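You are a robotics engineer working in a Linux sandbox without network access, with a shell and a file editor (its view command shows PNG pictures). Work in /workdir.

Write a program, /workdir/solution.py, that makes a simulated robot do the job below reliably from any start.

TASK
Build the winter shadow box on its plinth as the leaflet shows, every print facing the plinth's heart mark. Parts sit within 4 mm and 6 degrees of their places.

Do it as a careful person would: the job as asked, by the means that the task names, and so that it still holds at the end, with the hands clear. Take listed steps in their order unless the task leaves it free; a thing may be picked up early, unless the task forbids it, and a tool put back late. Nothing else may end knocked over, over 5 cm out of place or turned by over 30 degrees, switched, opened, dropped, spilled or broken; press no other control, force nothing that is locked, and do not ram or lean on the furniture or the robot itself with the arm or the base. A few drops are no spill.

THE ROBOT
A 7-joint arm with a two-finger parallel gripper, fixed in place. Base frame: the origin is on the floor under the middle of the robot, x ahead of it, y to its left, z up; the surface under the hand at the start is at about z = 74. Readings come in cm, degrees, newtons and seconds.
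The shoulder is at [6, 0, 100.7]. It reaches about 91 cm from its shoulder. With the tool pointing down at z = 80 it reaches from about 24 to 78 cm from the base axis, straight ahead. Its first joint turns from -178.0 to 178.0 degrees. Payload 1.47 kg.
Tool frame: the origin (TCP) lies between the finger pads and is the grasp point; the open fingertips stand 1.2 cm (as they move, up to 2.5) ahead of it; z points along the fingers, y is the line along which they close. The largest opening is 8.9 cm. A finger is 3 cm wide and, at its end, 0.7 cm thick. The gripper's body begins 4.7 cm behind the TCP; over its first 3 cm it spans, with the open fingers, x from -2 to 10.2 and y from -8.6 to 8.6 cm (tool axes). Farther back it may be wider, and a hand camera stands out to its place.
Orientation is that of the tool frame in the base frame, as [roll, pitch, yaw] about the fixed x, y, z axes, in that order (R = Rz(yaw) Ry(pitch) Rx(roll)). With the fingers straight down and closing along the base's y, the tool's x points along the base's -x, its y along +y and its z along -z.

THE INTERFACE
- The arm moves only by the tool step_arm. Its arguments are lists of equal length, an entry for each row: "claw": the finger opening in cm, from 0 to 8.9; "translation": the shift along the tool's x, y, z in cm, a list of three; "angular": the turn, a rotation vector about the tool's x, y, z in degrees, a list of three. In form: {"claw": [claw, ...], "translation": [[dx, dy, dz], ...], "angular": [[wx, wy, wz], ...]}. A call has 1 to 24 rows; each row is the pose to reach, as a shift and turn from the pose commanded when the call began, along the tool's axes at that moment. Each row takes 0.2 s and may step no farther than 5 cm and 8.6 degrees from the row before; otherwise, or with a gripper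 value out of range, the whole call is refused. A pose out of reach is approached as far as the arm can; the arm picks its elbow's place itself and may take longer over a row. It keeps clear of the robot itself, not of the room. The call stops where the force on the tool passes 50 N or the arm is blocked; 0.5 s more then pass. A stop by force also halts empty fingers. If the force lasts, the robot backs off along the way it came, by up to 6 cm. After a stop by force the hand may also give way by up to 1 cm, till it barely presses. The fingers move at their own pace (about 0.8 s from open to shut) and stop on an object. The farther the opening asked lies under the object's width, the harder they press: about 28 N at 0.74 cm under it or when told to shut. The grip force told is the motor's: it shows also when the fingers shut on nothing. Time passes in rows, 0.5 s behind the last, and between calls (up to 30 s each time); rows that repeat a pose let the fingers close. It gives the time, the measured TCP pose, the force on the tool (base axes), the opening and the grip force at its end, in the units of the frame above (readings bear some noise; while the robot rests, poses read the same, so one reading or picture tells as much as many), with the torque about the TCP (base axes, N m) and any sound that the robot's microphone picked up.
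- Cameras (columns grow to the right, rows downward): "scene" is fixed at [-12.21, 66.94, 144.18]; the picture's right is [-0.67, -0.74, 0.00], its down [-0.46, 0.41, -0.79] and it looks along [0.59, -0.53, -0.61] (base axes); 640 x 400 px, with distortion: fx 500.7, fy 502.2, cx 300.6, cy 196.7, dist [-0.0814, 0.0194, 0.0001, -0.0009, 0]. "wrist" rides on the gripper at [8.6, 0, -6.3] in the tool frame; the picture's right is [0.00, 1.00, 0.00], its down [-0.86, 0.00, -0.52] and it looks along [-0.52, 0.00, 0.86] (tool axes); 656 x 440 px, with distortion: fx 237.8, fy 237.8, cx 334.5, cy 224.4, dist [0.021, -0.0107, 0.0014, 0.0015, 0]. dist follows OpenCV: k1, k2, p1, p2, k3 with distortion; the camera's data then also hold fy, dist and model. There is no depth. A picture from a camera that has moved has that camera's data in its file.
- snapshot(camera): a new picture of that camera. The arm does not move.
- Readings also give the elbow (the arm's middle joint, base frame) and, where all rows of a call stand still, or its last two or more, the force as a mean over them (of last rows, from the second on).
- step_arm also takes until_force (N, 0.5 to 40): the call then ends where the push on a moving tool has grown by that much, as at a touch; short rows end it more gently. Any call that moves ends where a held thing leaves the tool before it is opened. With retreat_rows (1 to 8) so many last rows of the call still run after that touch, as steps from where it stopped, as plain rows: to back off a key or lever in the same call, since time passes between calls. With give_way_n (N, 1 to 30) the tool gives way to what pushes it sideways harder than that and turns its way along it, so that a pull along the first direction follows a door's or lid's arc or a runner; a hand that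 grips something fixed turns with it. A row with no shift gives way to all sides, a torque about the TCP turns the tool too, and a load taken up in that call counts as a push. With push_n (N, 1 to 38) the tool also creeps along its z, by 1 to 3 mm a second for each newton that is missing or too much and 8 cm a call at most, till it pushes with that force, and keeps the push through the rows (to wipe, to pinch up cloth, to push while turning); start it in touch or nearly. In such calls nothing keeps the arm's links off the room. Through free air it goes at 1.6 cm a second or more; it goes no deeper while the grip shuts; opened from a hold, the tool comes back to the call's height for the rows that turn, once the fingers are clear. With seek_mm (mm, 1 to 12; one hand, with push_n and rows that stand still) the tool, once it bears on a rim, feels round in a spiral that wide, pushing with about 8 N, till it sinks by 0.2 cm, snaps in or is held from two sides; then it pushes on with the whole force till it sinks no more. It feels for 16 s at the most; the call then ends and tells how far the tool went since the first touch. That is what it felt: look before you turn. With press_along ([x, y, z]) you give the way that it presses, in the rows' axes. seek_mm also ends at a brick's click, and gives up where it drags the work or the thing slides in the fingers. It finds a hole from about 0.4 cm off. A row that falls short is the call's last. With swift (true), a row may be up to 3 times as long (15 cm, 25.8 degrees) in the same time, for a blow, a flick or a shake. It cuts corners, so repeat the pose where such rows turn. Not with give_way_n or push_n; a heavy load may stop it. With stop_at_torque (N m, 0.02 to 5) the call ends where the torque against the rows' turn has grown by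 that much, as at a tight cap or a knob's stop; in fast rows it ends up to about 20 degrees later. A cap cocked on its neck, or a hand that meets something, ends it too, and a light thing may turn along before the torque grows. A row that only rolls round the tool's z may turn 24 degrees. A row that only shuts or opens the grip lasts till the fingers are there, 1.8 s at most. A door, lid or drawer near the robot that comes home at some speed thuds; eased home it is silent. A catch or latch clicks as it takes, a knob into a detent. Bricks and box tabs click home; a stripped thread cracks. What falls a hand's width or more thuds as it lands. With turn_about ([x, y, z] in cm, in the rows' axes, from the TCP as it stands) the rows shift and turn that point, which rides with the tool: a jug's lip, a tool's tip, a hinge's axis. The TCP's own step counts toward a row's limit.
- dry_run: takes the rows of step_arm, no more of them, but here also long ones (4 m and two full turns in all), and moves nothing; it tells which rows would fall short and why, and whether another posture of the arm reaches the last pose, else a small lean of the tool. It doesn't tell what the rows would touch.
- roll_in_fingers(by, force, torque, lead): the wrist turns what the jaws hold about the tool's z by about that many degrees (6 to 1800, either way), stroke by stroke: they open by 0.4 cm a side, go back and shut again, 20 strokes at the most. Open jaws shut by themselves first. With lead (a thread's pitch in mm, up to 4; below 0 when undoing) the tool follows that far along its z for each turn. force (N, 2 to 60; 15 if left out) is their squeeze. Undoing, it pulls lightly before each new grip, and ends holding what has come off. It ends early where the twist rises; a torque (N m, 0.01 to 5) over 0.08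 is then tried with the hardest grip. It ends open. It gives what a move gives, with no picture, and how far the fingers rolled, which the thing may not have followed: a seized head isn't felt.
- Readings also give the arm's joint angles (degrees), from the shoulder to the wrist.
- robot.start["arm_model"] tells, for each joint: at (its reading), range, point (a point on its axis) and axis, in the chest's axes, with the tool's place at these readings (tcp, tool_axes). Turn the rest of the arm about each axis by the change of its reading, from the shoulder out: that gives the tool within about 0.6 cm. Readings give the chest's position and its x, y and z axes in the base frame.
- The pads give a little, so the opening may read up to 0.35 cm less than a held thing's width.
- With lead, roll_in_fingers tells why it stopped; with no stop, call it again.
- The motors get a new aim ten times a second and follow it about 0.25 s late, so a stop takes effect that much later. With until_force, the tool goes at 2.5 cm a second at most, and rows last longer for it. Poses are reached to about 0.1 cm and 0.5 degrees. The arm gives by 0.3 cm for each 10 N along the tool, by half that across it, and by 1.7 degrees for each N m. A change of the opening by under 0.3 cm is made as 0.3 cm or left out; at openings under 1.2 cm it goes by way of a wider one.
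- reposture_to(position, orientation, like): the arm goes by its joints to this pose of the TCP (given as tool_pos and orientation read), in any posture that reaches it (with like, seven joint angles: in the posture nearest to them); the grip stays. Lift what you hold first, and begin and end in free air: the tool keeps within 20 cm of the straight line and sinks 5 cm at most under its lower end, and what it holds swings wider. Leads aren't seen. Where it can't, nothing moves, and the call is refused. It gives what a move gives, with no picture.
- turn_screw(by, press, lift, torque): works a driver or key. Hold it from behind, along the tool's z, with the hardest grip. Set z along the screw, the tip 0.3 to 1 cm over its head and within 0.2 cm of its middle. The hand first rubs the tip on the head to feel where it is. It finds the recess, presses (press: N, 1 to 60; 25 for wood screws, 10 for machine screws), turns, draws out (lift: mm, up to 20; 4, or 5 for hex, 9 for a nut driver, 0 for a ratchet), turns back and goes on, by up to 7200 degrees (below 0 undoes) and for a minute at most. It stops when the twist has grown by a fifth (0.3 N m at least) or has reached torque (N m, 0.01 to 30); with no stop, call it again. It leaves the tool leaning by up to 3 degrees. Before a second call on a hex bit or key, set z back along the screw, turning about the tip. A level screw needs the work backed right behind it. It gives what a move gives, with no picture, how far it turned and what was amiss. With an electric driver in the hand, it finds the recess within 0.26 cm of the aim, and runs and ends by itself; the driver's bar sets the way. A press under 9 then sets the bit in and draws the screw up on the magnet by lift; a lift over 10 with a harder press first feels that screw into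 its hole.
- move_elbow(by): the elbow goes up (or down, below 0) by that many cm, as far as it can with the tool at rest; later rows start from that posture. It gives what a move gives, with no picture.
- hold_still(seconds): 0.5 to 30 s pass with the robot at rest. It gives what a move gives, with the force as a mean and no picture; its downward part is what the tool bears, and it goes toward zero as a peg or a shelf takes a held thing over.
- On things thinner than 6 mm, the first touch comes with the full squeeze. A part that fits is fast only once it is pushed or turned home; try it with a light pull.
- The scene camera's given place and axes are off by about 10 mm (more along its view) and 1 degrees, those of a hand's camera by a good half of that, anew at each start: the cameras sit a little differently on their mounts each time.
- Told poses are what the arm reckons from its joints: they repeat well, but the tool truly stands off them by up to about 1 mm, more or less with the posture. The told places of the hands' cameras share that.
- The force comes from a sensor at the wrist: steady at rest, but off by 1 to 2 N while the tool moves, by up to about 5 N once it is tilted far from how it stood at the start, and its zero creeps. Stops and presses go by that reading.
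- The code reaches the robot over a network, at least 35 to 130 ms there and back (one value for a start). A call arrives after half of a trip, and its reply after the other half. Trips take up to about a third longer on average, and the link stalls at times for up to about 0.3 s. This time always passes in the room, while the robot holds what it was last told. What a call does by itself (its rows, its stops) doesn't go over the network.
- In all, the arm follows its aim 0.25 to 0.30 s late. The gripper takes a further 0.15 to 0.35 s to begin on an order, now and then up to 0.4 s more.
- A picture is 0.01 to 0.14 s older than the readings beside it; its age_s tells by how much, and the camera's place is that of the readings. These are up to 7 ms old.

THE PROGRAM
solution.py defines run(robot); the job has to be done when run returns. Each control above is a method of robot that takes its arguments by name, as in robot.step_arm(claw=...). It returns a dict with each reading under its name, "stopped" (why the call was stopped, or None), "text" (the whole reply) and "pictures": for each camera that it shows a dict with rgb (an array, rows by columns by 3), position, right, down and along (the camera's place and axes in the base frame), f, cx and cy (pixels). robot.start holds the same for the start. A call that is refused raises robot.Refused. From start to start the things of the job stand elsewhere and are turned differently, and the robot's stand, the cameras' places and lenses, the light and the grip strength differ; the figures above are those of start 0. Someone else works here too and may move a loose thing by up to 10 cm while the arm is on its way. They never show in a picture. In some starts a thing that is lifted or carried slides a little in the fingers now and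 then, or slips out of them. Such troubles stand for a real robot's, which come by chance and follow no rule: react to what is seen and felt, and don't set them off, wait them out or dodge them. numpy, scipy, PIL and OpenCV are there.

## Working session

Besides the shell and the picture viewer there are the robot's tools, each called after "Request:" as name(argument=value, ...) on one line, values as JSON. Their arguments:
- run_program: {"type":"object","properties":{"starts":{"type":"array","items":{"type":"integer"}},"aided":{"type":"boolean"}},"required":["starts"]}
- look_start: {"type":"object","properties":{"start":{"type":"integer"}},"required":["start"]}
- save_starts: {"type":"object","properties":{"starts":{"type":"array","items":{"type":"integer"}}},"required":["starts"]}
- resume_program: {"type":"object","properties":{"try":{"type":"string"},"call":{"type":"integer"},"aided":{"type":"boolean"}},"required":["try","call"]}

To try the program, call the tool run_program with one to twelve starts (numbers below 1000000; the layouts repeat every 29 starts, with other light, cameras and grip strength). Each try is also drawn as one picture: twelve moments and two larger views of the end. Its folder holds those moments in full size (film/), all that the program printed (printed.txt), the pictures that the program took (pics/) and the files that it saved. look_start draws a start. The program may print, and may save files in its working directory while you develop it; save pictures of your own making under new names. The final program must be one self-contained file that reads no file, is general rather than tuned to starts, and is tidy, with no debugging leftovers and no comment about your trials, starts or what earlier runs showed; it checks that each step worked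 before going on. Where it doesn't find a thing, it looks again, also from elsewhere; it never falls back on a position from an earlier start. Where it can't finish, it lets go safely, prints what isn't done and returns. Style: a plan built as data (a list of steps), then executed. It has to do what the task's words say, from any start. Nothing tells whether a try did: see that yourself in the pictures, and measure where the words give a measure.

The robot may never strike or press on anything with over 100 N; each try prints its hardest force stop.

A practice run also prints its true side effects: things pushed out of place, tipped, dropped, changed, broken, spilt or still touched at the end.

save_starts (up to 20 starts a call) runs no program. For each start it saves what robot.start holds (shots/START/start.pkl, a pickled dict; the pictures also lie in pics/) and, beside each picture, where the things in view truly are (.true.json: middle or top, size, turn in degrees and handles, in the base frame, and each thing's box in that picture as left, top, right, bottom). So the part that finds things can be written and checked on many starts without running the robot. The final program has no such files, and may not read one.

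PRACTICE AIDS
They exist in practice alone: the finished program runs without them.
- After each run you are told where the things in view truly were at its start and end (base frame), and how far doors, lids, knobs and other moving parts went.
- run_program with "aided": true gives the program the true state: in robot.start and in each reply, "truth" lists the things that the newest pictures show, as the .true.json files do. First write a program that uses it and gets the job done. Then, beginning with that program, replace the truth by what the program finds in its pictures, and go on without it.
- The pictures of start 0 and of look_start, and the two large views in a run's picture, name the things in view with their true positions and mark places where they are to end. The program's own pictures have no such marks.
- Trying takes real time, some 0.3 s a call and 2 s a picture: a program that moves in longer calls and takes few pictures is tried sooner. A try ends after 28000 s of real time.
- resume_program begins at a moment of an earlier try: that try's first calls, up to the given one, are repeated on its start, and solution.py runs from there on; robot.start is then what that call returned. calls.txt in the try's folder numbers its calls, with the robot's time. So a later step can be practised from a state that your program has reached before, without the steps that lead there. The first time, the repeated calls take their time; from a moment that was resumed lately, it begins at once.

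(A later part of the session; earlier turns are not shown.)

```bash
cd /workdir; ls; ls dev runs; cat dev/p1_geo.py dev/p2_arm.py
```

```text
dev
mont.py
pics
runs
shots
solution.py
start0
tab.py
v
dev:
b1.py
b2.py
b3.py
ba.py
base.py
data.py
e1.py
e2.py
e3.py
e4.py
e5.py
mid.py
moved.py
outl.py
p1_geo.py
p2_arm.py
p3_vis.py
p4_kit.py
show.py
t_cal.py
t_col.py
t_lid.py
t_out.py
t_tint.py
t_v.py

runs:
003_start4
004_start4
005_start1
006_start1
007_start1
008_start1
008_start26
008_start6
009_start0
010_start0
011_start0
011_start1
011_start11
012_start0
012_start1
012_start11
012_start2
012_start22
012_start26
012_start3
012_start6
013_start15
013_start18
013_start20
013_start23
013_start24
013_start5
import math
from dataclasses import dataclass

import cv2
import numpy as np
from scipy.ndimage import gaussian_filter1d, map_coordinates
from scipy.optimize import least_squares, minimize
from scipy.spatial.transform import Rotation


# ---------------------------------------------------------------- geometry

def pose(rotation=None, place=(0, 0, 0)):
    result = np.eye(4)
    if rotation is not None:
        result[:3, :3] = rotation
    result[:3, 3] = place
    return result


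def shift(x=0.0, y=0.0, z=0.0):
    return pose(None, (x, y, z))


def turn(axis, degrees):
    return pose(Rotation.from_euler(axis, degrees, degrees=True).as_matrix())


def twist(six):
    """Pose from a shift (cm) and a rotation vector (degrees)."""
    return pose(Rotation.from_rotvec(six[3:6], degrees=True).as_matrix(), six[:3])


def untwist(frame):
    return np.r_[frame[:3, 3], Rotation.from_matrix(frame[:3, :3]).as_rotvec(degrees=True)]


def inverse(frame):
    return pose(frame[:3, :3].T, -frame[:3, :3].T @ frame[:3, 3])


def apply(frame, points):
    return np.asarray(points, float) @ frame[:3, :3].T + frame[:3, 3]


def unit(vectors):
    vectors = np.asarray(vectors, float)
    return vectors / (np.linalg.norm(vectors, axis=-1, keepdims=True) + 1e-12)


def heading(frame):
    """Direction of a frame's x axis on the floor, in degrees."""
    return math.degrees(math.atan2(frame[1, 0], frame[0, 0]))


def grid(xs, ys, z=0.0):
    x, y = np.meshgrid(xs, ys, indexing='ij')
    return np.stack([x, y, np.full_like(x, z)], -1)



# ---------------------------------------------------------------- the arm

SHOULDER = np.array([6.0, 0.0, 100.7])


class Trouble(Exception):
    """A step did not work."""


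def facing(yaw):
    """Tool pose with the fingers straight down; at yaw 0 they close along y and the camera is behind."""
    return turn('z', yaw) @ pose(np.diag([-1.0, 1.0, -1.0]))


def tip_lead(opening):
    """How far the fingertips stand ahead of the TCP."""
    return 2.5 - 1.3 * ((opening - 1.5) / 7.4) ** 2


def raised(frame, height):
    return shift(z=height) @ frame


def at_height(frame, z):
    return raised(frame, z - frame[2, 3])


def wrist_yaw(frame):
    """Yaw of a tool pose, unwrapped to the range that the last joint covers at that place."""
    middle = math.degrees(math.atan2(frame[1, 3], frame[0, 3])) - 180
    turned = frame[:3, :3] @ facing(0)[:3, :3]
    yaw = math.degrees(math.atan2(turned[1, 0] - turned[0, 1], turned[0, 0] + turned[1, 1]))
    return middle + (yaw - middle + 180) % 360 - 180


def between(start, end, step, angle=8.0):
    """Poses from one pose to another; the yaw goes the way that the wrist can turn."""
    yaws = wrist_yaw(start), wrist_yaw(end)
    leans = [untwist(turn('z', -yaw) @ frame @ facing(0))[3:] for yaw, frame in zip(yaws, (start, end))]
    way = end[:3, 3] - start[:3, 3]
    swing = abs(yaws[1] - yaws[0]) + np.linalg.norm(leans[1] - leans[0])
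    count = max(1, math.ceil(np.linalg.norm(way) / step), math.ceil(swing / angle))
    return [shift(*(start[:3, 3] + t * way)) @ turn('z', yaws[0] + t * (yaws[1] - yaws[0]))
            @ twist(np.r_[0, 0, 0, leans[0] + t * (leans[1] - leans[0])]) @ facing(0)
            for t in np.arange(1, count + 1) / count]


class Arm:
    """Moves the tool to poses in the base frame and takes pictures with the hand camera."""

    def __init__(self, robot):
        self.robot, self.mount = robot, np.eye(4)
        self.note(robot.start)
        self.aim, self.claw = self.tool, min(8.9, self.width)

    def note(self, reply):
        axes = Rotation.from_euler('xyz', reply['orientation'], degrees=True).as_matrix()
        self.reply, self.tool = reply, pose(axes, reply['tool_pos'])
        self.width, self.force = reply['gripper_width'], np.array(reply['contact_force'])

    def rows(self, poses):
        steps = [untwist(inverse(self.aim) @ frame) for frame in poses]
        return dict(claw=[self.claw] * len(steps), translation=[step[:3].tolist() for step in steps],
                    angular=[step[3:].tolist() for step in steps])

    def follow(self, poses, **options):
        """Runs through the poses; returns why the arm stopped, or None."""
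        for first in range(0, len(poses), 24):
            batch = poses[first:first + 24]
            self.note(self.robot.step_arm(**self.rows(batch), **options))
            lag = untwist(inverse(batch[-1]) @ self.tool)
            short = np.linalg.norm(lag[:3]) > 0.6 or np.linalg.norm(lag[3:]) > 2.5
            if self.reply['stopped'] or short or 'push_n' in options:
                self.aim = self.tool
                if self.reply['stopped'] or 'push_n' not in options:
                    return self.reply['stopped'] or 'out of reach'
            else:
                self.aim = batch[-1] @ twist(0.35 * lag)
        return None

    def move(self, *targets, step=4.0, claw=None):
        """Goes through free air."""
        self.claw = self.claw if claw is None else claw
        poses = [self.aim]
        for target in targets:
            poses += between(poses[-1], target, step)
        stopped = self.follow(poses[1:] + poses[-1:])
        if stopped:
            raise Trouble(f'the arm stopped: {stopped}')

    def feel(self, target, force, step=0.3):
        """Goes slowly towards a pose; true if something is touched on the way."""
        return bool(self.follow(between(self.aim, target, step, 2.0) + [target], until_force=force))

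    def travel(self, target, level, claw=None):
        """Goes up to the level, across, and down to the target."""
        start = at_height(self.aim, max(level, self.aim[2, 3]))
        self.move(start, at_height(target, max(level, target[2, 3])), target, claw=claw)

    def touch(self, target, force=3.0, step=0.15):
        """Goes towards a pose until it meets something twice at the same place; true if it does."""
        met = None
        for _ in range(6):
            if not self.feel(target, force, step):
                return False
            if met is not None and np.linalg.norm(self.tool[:3, 3] - met) < 0.12:
                break
            met = self.tool[:3, 3]
        return True

    def straighten(self, target):
        """Goes to a pose in free air by the joints, to arrive with the elbow straight above the arm."""
        bearing = math.degrees(math.atan2(target[1, 3], target[0, 3] - SHOULDER[0]))
        self.note(self.robot.reposture_to(
            position=target[:3, 3].tolist(), like=[bearing, 0, 0, 110, 0, 70, bearing - 180 - wrist_yaw(target)],
            orientation=Rotation.from_matrix(target[:3, :3]).as_euler('xyz', degrees=True).tolist()))
        self.aim = self.tool if self.reply['stopped'] else target

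    def grip(self, claw):
        self.claw = claw
        aim = self.aim
        self.follow([aim] * 2)
        self.aim = self.aim if self.reply['stopped'] else aim
        return self.width

    def look(self):
        return Picture(self.robot.snapshot(camera='wrist')['pictures']['wrist'], self.mount, self.tool)
```

```bash
cd /workdir; cat dev/p3_vis.py dev/p4_kit.py; cat dev/data.py dev/show.py
```

```text
# ---------------------------------------------------------------- pictures and model fitting

class Picture:
    """One picture; `mount` corrects the camera pose that came with it."""

    def __init__(self, data, mount, tool=None):
        axes = np.array([data['right'], data['down'], data['along']]).T
        self.told = pose(Rotation.from_matrix(axes).as_matrix(), data['position'])
        self.mount, self.tool = mount, tool
        self.focal = np.array([data['f'], data.get('fy', data['f'])])
        self.middle = np.array([data['cx'], data['cy']])
        self.dist = np.array(data.get('dist', np.zeros(5)), float)
        self.rgb = np.asarray(data['rgb'], np.float32)
        self.size = np.array(self.rgb.shape[1::-1])

    @property
    def camera(self):
        return self.told @ self.mount

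    def project(self, points, camera=None):
        seen = apply(inverse(self.camera if camera is None else camera), points)
        depth = np.maximum(seen[..., 2], 1e-3)
        x, y = np.clip(seen[..., 0] / depth, -1.9, 1.9), np.clip(seen[..., 1] / depth, -1.4, 1.4)
        k1, k2, p1, p2, k3 = self.dist
        r = x * x + y * y
        radial = 1 + r * (k1 + r * (k2 + r * k3))
        bent = np.stack([x * radial + 2 * p1 * x * y + p2 * (r + 2 * x * x),
                         y * radial + p1 * (r + 2 * y * y) + 2 * p2 * x * y], -1)
        return bent * self.focal + self.middle

    def rays(self, pixels):
        matrix = np.array([[self.focal[0], 0, self.middle[0]], [0, self.focal[1], self.middle[1]], [0, 0, 1]])
        flat = cv2.undistortPoints(np.array(pixels, float).reshape(-1, 1, 2), matrix, self.dist)[:, 0]
        return unit(np.c_[flat, np.ones(len(flat))]) @ self.camera[:3, :3].T

    def on_level(self, pixels, z):
        """Where the rays through the pixels meet the level z."""
        eye, rays = self.camera[:3, 3], self.rays(pixels)
        return eye + rays * ((z - eye[2]) / np.minimum(rays[:, 2], -1e-3))[:, None]

    def holds(self, pixels, border=2):
        return ((pixels > border) & (pixels < self.size - 1 - border)).all(-1)

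    def sample(self, pixels, image=None):
        image = self.rgb if image is None else image
        where = [pixels[..., 1], pixels[..., 0]]
        if image.ndim == 2:
            return map_coordinates(image, where, order=1, mode='nearest')
        return np.stack([map_coordinates(image[..., c], where, order=1, mode='nearest')
                         for c in range(image.shape[2])], -1)


# Kinds of mark: a dark groove, a step down or a step up in the direction `outward`, any change of colour.
GROOVE, FALL, RISE, CHANGE = range(4)
WARM, BLUE = (0.6, 0.4, 0.0), (0.0, 0.2, 0.8)


def marks(start, end, outward, kind, channel, spacing=0.7):
    """Marks along a line of a model. Columns: point, tangent, outward, colour channel, kind."""
    start, end = np.array(start, float), np.array(end, float)
    count = max(1, round(np.linalg.norm(end - start) / spacing))
    points = start + np.outer((np.arange(count) + 0.5) / count, end - start)
    rest = np.r_[unit(end - start), unit(outward), channel, kind]
    return np.hstack([points, np.tile(rest, (count, 1))])


def slot_marks(frame, length):
    """Marks of an empty slot that runs along the frame's y axis."""
    x, y = frame[:3, 0], frame[:3, 1]
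    middle, half = frame[:3, 3], length / 2
    rows = [marks(middle - y * (half - 0.25), middle + y * (half - 0.25), x, GROOVE, WARM, 0.6)]
    for side in (-1, 1):
        tip = middle + y * side * half
        rows += [marks(tip - x * 0.05, tip + x * 0.05, y * side, RISE, WARM)] * 2
    return np.vstack(rows)


def measure(picture, frame, model, reach):
    """Finds marks within `reach` pixels of where they should be: their rows, pixels and normals."""
    points = apply(frame, model[:, :3])
    pixels = picture.project(points)
    along = unit(picture.project(points + 0.05 * model[:, 3:6] @ frame[:3, :3].T) - pixels)
    outward = picture.project(points + 0.05 * model[:, 6:9] @ frame[:3, :3].T) - pixels
    normal = along[:, ::-1] * [1, -1]
    normal *= np.where((normal * outward).sum(1) < 0, -1, 1)[:, None]
    scale = picture.focal[0] / np.linalg.norm(points - picture.camera[:3, 3], axis=1).mean()
    offsets = np.arange(-reach - 9, reach + 9.01, 0.5)
    lines = pixels[:, None] + offsets[:, None] * normal[:, None]
    colours = np.mean([picture.sample(lines + side * along[:, None]) for side in (-1, 0, 1)], 0)
    grey = (colours * model[:, None, 9:12]).sum(-1)
    level = np.percentile(grey, 80, axis=1)[:, None] + 8
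    width = max(2.4, 0.36 * scale)
    slope = gaussian_filter1d(grey, 2, axis=1, order=1) * 5 / level
    groove = gaussian_filter1d(grey, width, axis=1, order=2) * width ** 2 * 2 / level
    change = np.linalg.norm(gaussian_filter1d(colours, 2, axis=1, order=1), axis=-1) * 5 / level
    kind = model[:, 12].astype(int)
    response = np.choose(kind[:, None], [groove, -slope, slope, change])
    best = np.where(abs(offsets) <= reach, response, -9).argmax(1)
    rows = np.arange(len(model))
    before, peak, after = (response[rows, best + k] for k in (-1, 0, 1))
    found = (peak >= before) & (peak >= after) & (peak > np.array([0.15, 0.035, 0.06, 0.05])[kind])
    found &= picture.holds(pixels, 6) & (level[:, 0] > 0.35 * np.median(picture.rgb @ np.array(WARM, np.float32)))
    offset = offsets[best] + 0.25 * (before - after) / np.minimum(before - 2 * peak + after, -1e-9)
    return model[found], (pixels + offset[:, None] * normal)[found], normal[found]


def fit(pictures, frame, model, doubt, reaches=(4, 2.5, 1.5), mount_doubt=None):
    """Adjusts the pose of a model so that its marks fall on what the pictures show.

    `model(picture, frame)` gives the marks in view; `doubt` says how far each of the six coordinates
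    may be off. With `mount_doubt` the camera's mount is adjusted too. Returns the pose and the share
    of marks that agree with it.
    """
    doubts = np.r_[doubt, [] if mount_doubt is None else mount_doubt]
    start, mount, change = frame, pictures[0].mount, np.zeros(len(doubts))

    def misses(change):
        frame = start @ twist(change)
        rows = []
        for picture, (seen, pixels, normals) in zip(pictures, findings):
            camera = picture.camera if mount_doubt is None else picture.told @ mount @ twist(change[6:])
            rows.append(((picture.project(apply(frame, seen[:, :3]), camera) - pixels) * normals).sum(1))
        return np.concatenate(rows)

    def cost(change):
        miss = misses(change) / (0.2 * reach)
        return np.r_[np.sign(miss) * np.sqrt(np.log1p(miss ** 2)), change / doubts]

    for reach in reaches:
        models = [model(picture, frame) for picture in pictures]
        findings = [measure(picture, frame, rows, reach) for picture, rows in zip(pictures, models)]
        change = least_squares(cost, change, x_scale=doubts, max_nfev=25).x
        frame = start @ twist(change)
        if mount_doubt is not None:
            for picture in pictures:
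                picture.mount = mount @ twist(change[6:])
    return frame, (abs(misses(change)) < 0.8).sum() / max(1, sum(map(len, models)))



# ---------------------------------------------------------------- the kit
# The kit's frame lies in the middle of the plinth's top, with x pointing away from the heart mark.
# A part's frame lies in the middle of its foot, with z up; a panel's print faces along -x.

TAB = 1.3
BOARD_TOP, TABLE_TOP, RACK_TOP = -2.0, -3.0, -0.4
WHITE, YELLOW, WOOD = (0.085, -0.01, 0.045), (0.18, 0.65, 0.25), (0.34, 0.28, 0.12)


def mirrored(half):
    return tuple(half) + tuple((-y, z) for y, z in reversed(half))


@dataclass(frozen=True, eq=False)
class Panel:
    name: str
    tint: tuple                 # its colour against the board's: red to green, green to blue, spread
    outline: tuple              # (y, z), beginning at a corner of the tab
    station: tuple              # where the rack holds it
    slot: tuple                 # x, y and turn of its slot, in the plinth or in the lid's handle
    grip: tuple                 # y and z of the fingertips on it
    opening: float = 1.8        # of the fingers on their way down
    beside: float = 0.7         # where, across the slot, its tab is set down first
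    route: tuple = ()           # way points of its foot
    window: tuple = ()
    on_lid: bool = False

    @property
    def slot_length(self):
        return 2 * self.outline[0][0] + 0.15

    @property
    def size(self):
        return np.array([0.3, np.ptp([y for y, _ in self.outline]), max(z for _, z in self.outline)])


SNOWMAN = Panel(
    'snowman', (0.15, 0.05, 0.11),
    mirrored([(0.8, 0), (0.8, TAB), (1.05, TAB), (1.1, 2.6), (0.6, 3.6), (0.7, 4.3), (0.45, 4.7), (0.45, 5.4)]),
    (-3, 15.5), (-3.4, -3.4, 0), (0, 2.2), route=((-3, 15.5, 6), (-2.7, -3.4, 6)))
FIR_TREE = Panel(
    'fir tree', (-0.3, 0.3, 0.3),
    mirrored([(0.6, 0), (0.6, TAB), (0.8, TAB), (0.8, 1.8), (1.5, 1.8), (0.6, 4.0), (0.05, 5.7)]),
    (-3, 23.5), (-3.4, 3.4, 0), (0, 2.2), route=((-3, 23.5, 6), (-2.7, 3.4, 6)))
VILLAGE = Panel(
    'village', (0.5, 1.1, 0.5),
    ((4, 0), (4, TAB), (6, TAB), (5.5, 3.2), (4.3, 4.2), (3, 3.4), (1.5, 4.9), (0, 3.6), (-0.1, 4.8), (-0.8, 6.7),
     (-1.5, 4.8), (-1.5, 2.1), (-2.3, 2.1), (-2.3, 3.1), (-3.8, 4.2), (-5.3, 3.1), (-6, TAB), (-4, TAB), (-4, 0)),
    (2.5, 19.5), (-1.4, 0, 0), (-0.3, 2.3), route=((2.5, 19.5, 6), (-0.7, 0, 6)))
HILLS = Panel(
    'snowy hills', (0.15, 0.05, 0.11),
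    ((4.5, 0), (4.5, TAB), (6, TAB), (6, 5.8), (4.5, 6.7), (3, 7.1), (1.2, 6.2), (-0.5, 4.4), (-2, 5.4),
     (-4.2, 5.8), (-6, 5.1), (-6, TAB), (-4.5, TAB), (-4.5, 0)),
    (7, 19.5), (0.6, 0, 0), (2.6, 5.05), opening=1.4, route=((7, 19.5, 6), (1.3, 0, 6)))
SKY = Panel(
    'night sky', (0.0, -0.45, 0.3), mirrored([(5, 0), (5, TAB), (6.5, TAB), (6.5, 10.3)]),
    (15.5, 19.5), (5.6, 0, 0), (0, 6.6), opening=2.2, beside=0.8,
    route=((15.5, 19.5, 3.5), (15.5, 6, 4.5), (6.4, 0, 4.5)))
WALL_OUTLINE = mirrored([(3.5, 0), (3.5, TAB), (5.75, TAB), (5.75, 10.3)])
LEFT_WALL = Panel(
    'left wall', (0.4, 0.4, 0.12), WALL_OUTLINE, (10.5, -19.5), (0, 6.75, -90), (0, 7.2), opening=2.4, beside=-0.8,
    route=((10.5, -19.5, 12), (0, 7.55, 12)))
RIGHT_WALL = Panel(
    'right wall', (0.4, 0.4, 0.12), WALL_OUTLINE, (15.5, -19.5), (0, -6.75, -90), (0, 7.2), opening=2.4, beside=0.8,
    route=((15.5, -19.5, 12), (0, -7.55, 12)))
FRAME = Panel(
    'window frame', (0.9, -0.15, 0.35), mirrored([(5.5, 0), (5.5, TAB), (6.5, TAB), (6.5, 10.3)]),
    (11.3, 19.5), (-5.6, 0, 0), (0, 6.8), opening=2.4, beside=-0.8,
    route=((11.3, 19.5, 3.5), (-6.8, 19.5, 5), (-6.8, 0, 4.5)),
    window=mirrored([(5.5, 2.6), (5.5, 7.3), (4, 8.3)]))
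HEART = Panel(
    'heart topper', (0.9, -0.15, 0.35),
    mirrored([(0.6, 0), (0.6, TAB), (0.75, 2.2), (1.7, 3.1), (2, 3.9), (1.75, 4.6), (1.1, 4.9), (0.05, 4.4)]),
    (-8.5, 23.5), (0, 2.4, 0), (0, 2.0), beside=0.58, on_lid=True, route=((-8.5, 23.5, 15), (0, 2.4, 15)))
ROUND = Panel(
    'round topper', (-0.7, 0.0, 0.35),
    mirrored([(0.6, 0), (0.6, TAB), (0.85, 1.7), (1.55, 2.3), (1.8, 3.2), (1.55, 4.1), (0.9, 4.75), (0.05, 5)]),
    (-8.5, 15.5), (0, -2.4, 0), (0, 2.0), beside=0.58, on_lid=True,
    route=((-8.5, 15.5, 15), (-5, -2.4, 15), (0, -2.4, 15)))
PANELS = (SNOWMAN, FIR_TREE, VILLAGE, HILLS, SKY, LEFT_WALL, RIGHT_WALL, FRAME, HEART, ROUND)


def slot_of(panel):
    return shift(*panel.slot[:2]) @ turn('z', panel.slot[2])
import pickle,glob,time,sys
def load(run):
    L=pickle.load(open(run+'/log.pkl','rb'));D=dict(L);K,mount=D['K']['K'],D['K']['mount']
    def P(n):
        a=D[n]['arm'];return Picture(D[n]['pictures']['wrist'],mount,pose(Rotation.from_euler('xyz',a['orientation'],degrees=True).as_matrix(),a['tool_pos']))
    def T(n,name): return next((t for t in D[n]['truth'] if name in t['name']),None)
    return D,K,P,T
np.set_printoptions(precision=2,suppress=True,linewidth=220)
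import pickle,cv2,numpy as np,sys
# show.py run out cols scale crop names...
run,out,cols,sc,crop=sys.argv[1:6];cols=int(cols);sc=float(sc)
D=dict(pickle.load(open(run+'/log.pkl','rb')))
ims=[]
for n in sys.argv[6:]:
    P=D[n]['pictures'];c=list(P)[0];im=P[c]['rgb'][:,:,::-1]
    if c=='wrist': im=im[::-1,::-1]
    if crop!='-':
        x0,y0,x1,y1=map(int,crop.split(','));im=im[y0:y1,x0:x1]
    im=cv2.resize(im,None,fx=sc,fy=sc,interpolation=cv2.INTER_CUBIC if sc>=1 else cv2.INTER_AREA)
    cv2.putText(im,n,(5,15),0,.5,(0,255,255),1);ims.append(im)
h=max(i.shape[0] for i in ims);w=max(i.shape[1] for i in ims);rows=-(-len(ims)//cols)
M=np.zeros((rows*h,cols*w,3),np.uint8)
for k,i in enumerate(ims): M[k//cols*h:k//cols*h+i.shape[0],k%cols*w:k%cols*w+i.shape[1]]=i
cv2.imwrite(out,M)
```

```bash
cd /workdir; cat dev/b2.py; cat dev/b3.py
```

```text
import pickle
np.set_printoptions(precision=2,suppress=True,linewidth=200)
SL=[(5.6,0,0,10.15),(.6,0,0,9.15),(-1.4,0,0,8.15),(-3.4,3.4,0,1.35),(-3.4,-3.4,0,1.75),(-5.6,0,0,11.15),(0,6.75,90,7.15),(0,-6.75,90,7.15)]
M=np.vstack([slot_marks(shift(u,v)@turn('z',a),l) for u,v,a,l in SL])
def coarse(pic,frame,span,yaws,res=.2):
    g=np.arange(-span-9,span+9.01,res);im=pic.sample(pic.project(apply(frame,grid(g,g))))@np.array(WARM,np.float32)
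    top=cv2.morphologyEx(im,cv2.MORPH_CLOSE,np.ones((7,7)));dark=cv2.GaussianBlur((top-im)/(top+30),(0,0),1.2)
    best=(-1,)
    for y in yaws:
        T=np.zeros((91,91),np.float32)
        for u,v,a,l in SL:
            e=apply(turn('z',y)@shift(u,v)@turn('z',a),[[0,-l/2,0],[0,l/2,0]])[:,1::-1]/res+45
            cv2.line(T,*map(tuple,(e*16).round().astype(int).tolist()),1,1,cv2.LINE_8,4)
        m=cv2.matchTemplate(dark,cv2.GaussianBlur(T,(0,0),1.5),cv2.TM_CCOEFF_NORMED);i,j=np.unravel_index(m.argmax(),m.shape)
        if m.max()>best[0]: best=(m.max(),frame@shift(i*res-span,j*res-span)@turn('z',y))
    return best
def calib(pics,K):
    pts=np.array([[-5,-5,0],[5,5,0],[5,-5,0],[-5,5.,0]]);obs=[]
    for p in pics:
        s,F=coarse(p,K,2.4,(-2,0,2));F,q=fit([p],F,lambda p,f:M,[1,1,1,1,1,3]);obs.append(p.project(apply(F,pts)))
    x=least_squares(lambda x:np.r_[np.concatenate([(p.project(apply(K@twist(x),pts),p.told@twist(x[6:]))-o).ravel() for p,o in zip(pics,obs)]),x/[3,3,3,.01,.01,5,1,1,1,1,1,1]],np.zeros(12)).x
    for p in pics:p.mount=twist(x[6:])
    return fit(pics,K@twist(x),lambda p,f:M,[1,1,1,.01,.01,2],(2.5,1.5),[1,1,1,1,1,1])
def stretch(T):
    z=T[:3,2];d=T[:3,3]-24.7*z-[6,0,100.7];a=d@z
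    return math.hypot(a,np.linalg.norm(d-a*z)-7.6)

PARTS=[('snowman',(-3,15.5),(-3.4,-3.4),0,(0,2.2),1.6,.7,[(-3,15.5,6),(-2.7,-3.4,6)]),
('fir tree',(-3,23.5),(-3.4,3.4),0,(0,2.2),1.6,.7,[(-3,23.5,6),(-2.7,3.4,6)]),
('village panel',(2.5,19.5),(-1.4,0),0,(-.3,2.3),1.6,.7,[(2.5,19.5,6),(-.7,0,6)]),
('snowy hills panel',(7,19.5),(.6,0),0,(2.1,4.0),.9,.7,[(7,19.5,6),(1.3,0,6)]),
'tl',
('night sky panel',(15.5,19.5),(5.6,0),0,(0,6.6),2,.8,[(15.5,19.5,1.5),(15.5,6,4.5),(6.4,0,4.5)]),
('side wall',(10.5,-19.5),(0,6.75),-90,(0,7.2),2,-.8,[(10.5,-19.5,12),(0,7.55,12)]),
('side wall',(15.5,-19.5),(0,-6.75),-90,(0,7.2),2,.8,[(15.5,-19.5,12),(0,-7.55,12)]),
('window frame',(11.3,19.5),(-5.6,0),0,(0,6.8),2.4,-.8,[(11.3,19.5,2),(-6.8,19.5,5),(-6.8,0,4.5)]),
'lid',
('heart topper',(-8.5,23.5),(0,2.4),0,(0,2.0),1.6,.58,[(-8.5,23.5,15),(0,2.4,15)]),
('round topper',(-8.5,15.5),(0,-2.4),0,(0,2.0),1.6,.58,[(-8.5,15.5,15),(-5,-2.4,15),(0,-2.4,15)])]
def run(robot):
    log=[];out=open('out.txt','w')
    def say(*a): print(*a,file=out,flush=True)
    try: job(robot,log,say)
    except Trouble as e: print('TROUBLE',e,log[-1][0])
    finally: pickle.dump(log,open('log.pkl','wb'))
def job(robot,log,say):
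    a=Arm(robot)
    def snap(name):
        r=robot.snapshot(camera='wrist');r['arm']={k:v for k,v in a.reply.items() if k not in('pictures','truth')};log.append((name,r))
        return Picture(r['pictures']['wrist'],a.mount,a.tool)
    def tr(name,near):
        c=[t for t in log[-1][1]['truth'] if name in t['name']]
        return min(c,key=lambda t:np.linalg.norm(np.array(t['centre'])-near)) if c else None
    def held(name):
        t=tr(name,a.tool[:3,3])
        return (apply(inverse(a.tool),t['centre']),t['tilt']) if t else (np.zeros(3),-1)
    a.straighten(shift(40,22,104)@facing(-90))
    s,K=coarse(snap('top'),shift(42,20,77),35,range(0,360,4));pics=[]
    for k,(x,y,z,yaw,pit) in enumerate([(0,0,15,-90,0),(0,-5,15,-90,25),(7,0,15,-90,0),(0,0,8,-90,0),(0,0,14,-180,0),(0,5,15,-270,25),(0,0,14,-270,0),(0,0,8,-270,0)]):
        a.travel(K@shift(x,y,z)@facing(yaw)@turn('y',pit),91);pics.append(snap('p%d'%k))
    K,q=calib(pics,K);a.mount=pics[0].mount;say('K',untwist(K),q,untwist(a.mount));log.append(('K',dict(K=K,mount=a.mount,truth=[])))
    def search(T,rim,name,need=.55):
        a.feel(raised(T,rim-1.6),3,.15);hs=[a.tool[2,3]-T[2,3]-rim]
        for rad in (.12,.22,.35,.5):
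            if hs[-1]<-need: break
            z=a.aim[2,3]-T[2,3]
            a.follow([shift(*(np.array([math.cos(k*.785)*min(.2,rad,.05*k),math.sin(k*.785)*min(rad,.07*k)])),z)@T for k in range(1,17)]+[raised(T,z)]*2,push_n=4,press_along=(T[:3,:3].T@[0,0,-1]).tolist())
            hs.append(a.tool[2,3]-T[2,3]-rim)
        say('  seat',round(rim,2),np.array(hs),a.tool[:3,3]-T[:3,3],a.force)
        if len(hs)>2 or hs[-1]>-need: print(name,'seat',np.array(hs))
    def carry(name,Ts,w):
        snap(name+'_grip');h0=held(name);t0=a.reply['time']
        try:
            a.move(raised(a.aim,2.2),step=.6);a.move(*Ts,step=3)
        except Trouble as e:
            a.grip(0);snap(name+'_lost');t=tr(name,a.tool[:3,3]);print(name,'LOST',str(e)[15:60],round(a.reply['time']-t0,1),apply(inverse(K),a.tool[:3,3]),t and (apply(inverse(K),t['centre']),t['tilt'],t['yaw']));raise
        snap(name+'_hover');h1=held(name);say(name,w,a.width,h0,h1)
        if np.linalg.norm(h0[0]-h1[0])>.2 or abs(h1[1]-h0[1])>1 or abs(a.width-w)>.1: print(name,'SLID',h1[0]-h0[0],h1[1],w,a.width)
    level=93;host=K
    for part in PARTS:
      try:
        a.travel(K@shift(0,0,max(18,level-77+2))@facing(-90),level);a.straighten(a.aim)
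        if part=='tl':
          for attempt in range(3):
            a.travel(K@shift(0,0,24)@facing(-140),level);snap('tl_far');t=tr('tea light',0)
            if not t or t['tilt']>5: raise Trouble('tl skipped')
            c=t['centre'];G=shift(z=1.6+tip_lead(3.7));yaw=-90 if abs(c[1]-K[1,3])<7 else -180
            a.travel(shift(c[0],c[1],88)@facing(yaw),level,5.5);snap('tl_pre');c2=tr('tea light',0)['centre']
            if np.linalg.norm(np.subtract(c,c2))>.3: print('tl MOVED1',np.subtract(c2,c));continue
            T=shift(c2[0],c2[1],75)@G@facing(yaw);a.move(raised(T,4));a.feel(T,8,.5);w=a.grip(2.9)
            if w<3.3: snap('tl_miss');t=tr('tea light',0);print('tl MOVED2',t and np.subtract(t['centre'],c));continue
            T=K@shift(3.2,0,-1.2)@G@facing(-180)
            carry('tea light',[at_height(a.aim,91),at_height(T,91),raised(T,3.5)],w);a.touch(raised(T,-1));say('  tl',a.tool[2,3]-T[2,3]);a.grip(5);a.move(at_height(a.aim,level));snap('tl_done');say(tr('tea light',0));break
          continue
        if part=='lid':
          for attempt in range(3):
            a.travel(K@shift(0,-18,20)@facing(-90),level,4);snap('lid_far');t=tr('lid',0);c=t['centre']
            yaw=(t['yaw']+225)%180-225
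            G=shift(z=1.5+tip_lead(1.8))
            a.travel(shift(c[0],c[1],88)@facing(yaw),level);snap('lid_pre');t=tr('lid',0);c2=t['centre']
            if np.linalg.norm(np.subtract(c,c2))>.3: print('lid MOVED1',np.subtract(c2,c));continue
            T=shift(c2[0],c2[1],c2[2]-1.4+(.15 if t['tilt'] else 0))@G@facing(yaw);a.move(raised(T,4));a.feel(T,6,.4);snap('lid_low');t=tr('lid',0)
            if not t or np.linalg.norm(np.subtract(c,t['centre']))>.3: print('lid MOVED2',t and np.subtract(t['centre'],c));continue
            w=a.grip(0);say('  j',a.reply['joint angles'])
            T=K@shift(0,0,8.1)@G@facing(-90)
            carry('lid',[at_height(a.aim,93),at_height(T,93),raised(T,3.0)],w);a.touch(raised(T,-1));say('  lid',a.tool[2,3]-T[2,3]);a.grip(3.5);a.move(at_height(a.aim,96));p=snap('lid_done');say(tr('lid',0))
            t=tr('lid',0);host=shift(*t['centre'])@shift(z=1.4)@turn('z',heading(K))
            LM=np.vstack([slot_marks(shift(0,v),1.35) for v in(-2.4,2.4)]+[marks((s*.9,-4.4,0),(s*.9,4.4,0),(s,0,0),RISE,BLUE) for s in(-1,1)]+[marks((-.8,-4.5,0),(.8,-4.5,0),(0,-1,0),RISE,BLUE,.3)])
            host2,q=fit([p],host,lambda p,f:LM,[1,1,.02,.01,.01,2]);say('host',untwist(inverse(K)@host),untwist(inverse(K)@host2),q);host=host2;level=97;break
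          continue
        name,rack,slot,ang,(al,tips),pre,aside,via=part
        if 'topper' in name and host is K: continue
        src=K@shift(*rack,-1.7);dst=host@shift(*slot,-1.3)@turn('z',ang)
        for lean in range(0,41,4):
            G=shift(0,al,tips)@turn('x',lean)@shift(z=2.45)@facing(-90)
            if max(stretch(src@G),stretch(at_height(src@G,level)),stretch(K@shift(*via[0])@G))<62.3: break
        a.travel(at_height(src@G,89.5 if tips<6 else 91),level,pre);snap(name+'_pre');t=tr(name,a.tool[:3,3]);say(name,'lean',lean,t and (apply(inverse(src),t['centre']),t['tilt']))
        if t and (t['tilt'] or np.linalg.norm(apply(inverse(src),t['centre'])[:2])>.3): print(name,'OFF',apply(inverse(src),t['centre']),t['tilt'])
        a.move(raised(src@G,4.8),step=1)
        if a.feel(src@G,5,.4): print(name,'touched at',a.tool[2,3]-(src@G)[2,3])
        w=a.grip(0)
        tip=turn('y',-5 if 'frame' in name else 0)
        B=dst@shift(aside)@tip@G
        carry(name,[K@shift(*v)@turn('z',ang if k else 0)@G for k,v in enumerate(via)]+[raised(B,4.3)],w)
        a.touch(raised(B,.3));rim=a.tool[2,3]-B[2,3];snap(name+'_rim');T=dst@tip@G
        a.move(raised(B,rim+.35),raised(T,rim+.35),step=.3);search(T,rim,name)
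        if 'frame' in name:
            a.move(raised(dst@turn('y',-3)@G,a.tool[2,3]-T[2,3]),step=.1);a.grip(.8);a.move(dst@G,step=.15);a.grip(0)
        a.grip(1.2);a.move(raised(a.aim,4),step=1);a.move(at_height(a.aim,max(level,a.aim[2,3])));snap(name+'_done');t=tr(name,a.tool[:3,3]);say('  end',t and (apply(inverse(dst),t['centre']),t['tilt']),a.reply['joint angles'][2])
        if t and (t['tilt']>1 or np.linalg.norm(apply(inverse(dst),t['centre'])-[0,0,t['size'][2]/2])>.3): print(name,'BAD',apply(inverse(dst),t['centre']),t['tilt'])
      except Trouble as e:
        print('T',log[-1][0],str(e)[:50])
    a.travel(K@shift(-8,0,24)@facing(-40),99);snap('end')

import pickle
np.set_printoptions(precision=2,suppress=True,linewidth=200)
SL=[(5.6,0,0,10.15),(.6,0,0,9.15),(-1.4,0,0,8.15),(-3.4,3.4,0,1.35),(-3.4,-3.4,0,1.75),(-5.6,0,0,11.15),(0,6.75,90,7.15),(0,-6.75,90,7.15)]
M=np.vstack([slot_marks(shift(u,v)@turn('z',a),l) for u,v,a,l in SL])
def coarse(pic,frame,span,yaws,res=.2):
    g=np.arange(-span-9,span+9.01,res);im=pic.sample(pic.project(apply(frame,grid(g,g))))@np.array(WARM,np.float32)
    top=cv2.morphologyEx(im,cv2.MORPH_CLOSE,np.ones((7,7)));dark=cv2.GaussianBlur((top-im)/(top+30),(0,0),1.2)
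    best=(-1,)
    for y in yaws:
        T=np.zeros((91,91),np.float32)
        for u,v,a,l in SL:
            e=apply(turn('z',y)@shift(u,v)@turn('z',a),[[0,-l/2,0],[0,l/2,0]])[:,1::-1]/res+45
            cv2.line(T,*map(tuple,(e*16).round().astype(int).tolist()),1,1,cv2.LINE_8,4)
        m=cv2.matchTemplate(dark,cv2.GaussianBlur(T,(0,0),1.5),cv2.TM_CCOEFF_NORMED);i,j=np.unravel_index(m.argmax(),m.shape)
        if m.max()>best[0]: best=(m.max(),frame@shift(i*res-span,j*res-span)@turn('z',y))
    return best
def calib(pics,K):
    pts=np.array([[-5,-5,0],[5,5,0],[5,-5,0],[-5,5.,0]]);obs=[]
    for p in pics:
        s,F=coarse(p,K,2.4,(-2,0,2));F,q=fit([p],F,lambda p,f:M,[1,1,1,1,1,3]);obs.append(p.project(apply(F,pts)))
    x=least_squares(lambda x:np.r_[np.concatenate([(p.project(apply(K@twist(x),pts),p.told@twist(x[6:]))-o).ravel() for p,o in zip(pics,obs)]),x/[3,3,3,.01,.01,5,1,1,1,1,1,1]],np.zeros(12)).x
    for p in pics:p.mount=twist(x[6:])
    return fit(pics,K@twist(x),lambda p,f:M,[1,1,1,.01,.01,2],(2.5,1.5),[1,1,1,1,1,1])
def stretch(T):
    z=T[:3,2];d=T[:3,3]-24.7*z-[6,0,100.7];a=d@z
    return math.hypot(a,np.linalg.norm(d-a*z)-7.6)

PARTS=[('snowman',(-3,15.5),(-3.4,-3.4),0,(0,2.2),1.6,.7,[(-3,15.5,6),(-2.7,-3.4,6)]),
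('fir tree',(-3,23.5),(-3.4,3.4),0,(0,2.2),1.6,.7,[(-3,23.5,6),(-2.7,3.4,6)]),
('village panel',(2.5,19.5),(-1.4,0),0,(-.3,2.3),1.6,.7,[(2.5,19.5,6),(-.7,0,6)]),
('snowy hills panel',(7,19.5),(.6,0),0,(2.1,4.0),.9,.7,[(7,19.5,6),(1.3,0,6)]),
'tl',
('night sky panel',(15.5,19.5),(5.6,0),0,(0,6.6),2,.8,[(15.5,19.5,1.5),(15.5,6,4.5),(6.4,0,4.5)]),
('side wall',(10.5,-19.5),(0,6.75),-90,(0,7.2),2,-.8,[(10.5,-19.5,12),(0,7.55,12)]),
('side wall',(15.5,-19.5),(0,-6.75),-90,(0,7.2),2,.8,[(15.5,-19.5,12),(0,-7.55,12)]),
('window frame',(11.3,19.5),(-5.6,0),0,(0,6.8),2.4,-.8,[(11.3,19.5,2),(-6.8,19.5,5),(-6.8,0,4.5)]),
'lid',
('heart topper',(-8.5,23.5),(0,2.4),0,(0,2.0),1.6,.58,[(-8.5,23.5,15),(0,2.4,15)]),
('round topper',(-8.5,15.5),(0,-2.4),0,(0,2.0),1.6,.58,[(-8.5,15.5,15),(-5,-2.4,15),(0,-2.4,15)])]
def run(robot):
    log=[];out=open('out.txt','w')
    def say(*a): print(*a,file=out,flush=True)
    try: job(robot,log,say)
    except Trouble as e: print('TROUBLE',e,log[-1][0])
    finally: pickle.dump(log,open('log.pkl','wb'))
def job(robot,log,say):
    a=Arm(robot)
    def snap(name):
        r=robot.snapshot(camera='wrist');r['arm']={k:v for k,v in a.reply.items() if k not in('pictures','truth')};log.append((name,r))
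        return Picture(r['pictures']['wrist'],a.mount,a.tool)
    def tr(name,near):
        c=[t for t in log[-1][1]['truth'] if name in t['name']]
        return min(c,key=lambda t:np.linalg.norm(np.array(t['centre'])-near)) if c else None
    def held(name):
        t=tr(name,a.tool[:3,3])
        return (apply(inverse(a.tool),t['centre']),t['tilt']) if t else (np.zeros(3),-1)
    a.straighten(shift(40,22,104)@facing(-90))
    s,K=coarse(snap('top'),shift(42,20,77),35,range(0,360,4));pics=[]
    for k,(x,y,z,yaw,pit) in enumerate([(0,0,15,-90,0),(0,-5,15,-90,25),(7,0,15,-90,0),(0,0,8,-90,0),(0,0,14,-180,0),(0,5,15,-270,25),(0,0,14,-270,0),(0,0,8,-270,0)]):
        a.travel(K@shift(x,y,z)@facing(yaw)@turn('y',pit),91);pics.append(snap('p%d'%k))
    K,q=calib(pics,K);a.mount=pics[0].mount;say('K',untwist(K),q,untwist(a.mount));log.append(('K',dict(K=K,mount=a.mount,truth=[])))

    a.travel(K@shift(4,0,22)@facing(-90),93);a.straighten(a.aim)
    for k,(u,v) in enumerate([(4,2),(14,-10),(2,-20),(-8,-6)]):
        a.travel(K@shift(u,v,22)@facing(-90),93);snap('s%d'%k)
    T={t['name']:t for n,r in log for t in r['truth']}
    for name,tag in(('battery tea light','t'),('shadow box lid','l')):
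        c=apply(inverse(K),T[name]['centre'])
        for k,(du,dv) in enumerate([(-11,3),(0,13),(9,3)]):
            a.travel(K@shift(max(-10,min(17,c[0]+du)),c[1]+dv-8.6,15)@facing(-90),92);snap(tag+str(k))
    a.travel(K@shift(-6,19.5,17)@facing(-90),93);snap('r0')
    a.travel(K@shift(3,17,17)@facing(-90),93);snap('r1')
    a.travel(K@shift(3,-19,17)@facing(-90),93);snap('w0')
```

```bash
cd /workdir; cat dev/t_tint.py dev/t_lid.py | head -120; python3 dev/show.py runs/013_start15 v/a.png 3 0.8 - s0 s1 s2 s3 t0 t1 t2 l0 l1
```

```text
for f in('p1_geo','p3_vis','p4_kit','data'):exec(open(f'dev/{f}.py').read())
def ch(c): c=np.log(np.array(c)+4);return np.stack([c[...,0]-c[...,1],c[...,1]-c[...,2],c[...,1]],-1)
pts={SNOWMAN:[(.5,2.2),(-.5,2.6),(.4,2.9)],FIR_TREE:[(0,2.5),(0,3.8),(.2,2.8)],VILLAGE:[(-.8,3),(1.5,2.5),(-3.8,2.3)],HILLS:[(3,6.5),(-4,5.4),(1.5,5.3)],SKY:[(3,9.6),(0,9.6),(5,9.5)],LEFT_WALL:[(0,9),(3,7),(-3,5)],FRAME:[(4,9.6),(-4,9.6),(0,9.8)],HEART:[(1.2,4.4),(-1.2,4.4),(0,2.3)],ROUND:[(0,4.5),(1.3,3),(0,2.2)]}
for part in pts:
  for side,names in(('front',('r0','w0')),('back',('s1','r1'))):
    o=[]
    for run in sorted(glob.glob('runs/013*')):
        D,K,P,T=load(run);p=P('s0');b=ch(np.median(p.sample(p.project(apply(K,grid(np.arange(9,17.),np.arange(-8,8.),-2)))).reshape(-1,3),0))
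        p=P(names[(part is LEFT_WALL)] if side=='front' else names[part is not LEFT_WALL])
        F=K@shift(*part.station,-1.7);e=apply(inverse(F),p.camera[:3,3])
        if side=='back' and e[0]<2: continue
        o.append(np.median(ch(p.sample(p.project(apply(F,[(np.sign(e[0])*.15,y,z) for y,z in pts[part]]))))-b,0))
    if o: print(part.name,side,round(e[0]),*np.array(o).T)
import sys;sys.argv=sys.argv[:1]
exec(open('dev/t_cal.py').read())
D,P=load('runs/006_start1')
s,K=coarse(P('top'),shift(42,20,77),35,range(0,360,4))
pics=[P(n) for n in D if n[0]=='p']
K,q=calib(pics,K);mount=pics[0].mount;print(untwist(K),q,untwist(mount))
pickle.dump((K,mount),open('v/k6.pkl','wb'))
out=[]
for z in (77.8,76.3):
  row=[]
  for n in ('lid0','lid1','lid2','top'):
    p=P(n,mount);g=grid(33.2+np.arange(8,-8,-.04),7.5+np.arange(9,-9,-.04),z)
    im=p.sample(p.project(g)).clip(0,255).astype(np.uint8)[:,:,::-1].copy()
    for k in range(0,450,25): cv2.line(im,(k,0),(k,6),(255,0,0));cv2.line(im,(0,k),(6,k),(255,0,0))
    row.append(im)
  out.append(np.hstack(row))
cv2.imwrite('v/a.png',np.vstack(out))
```

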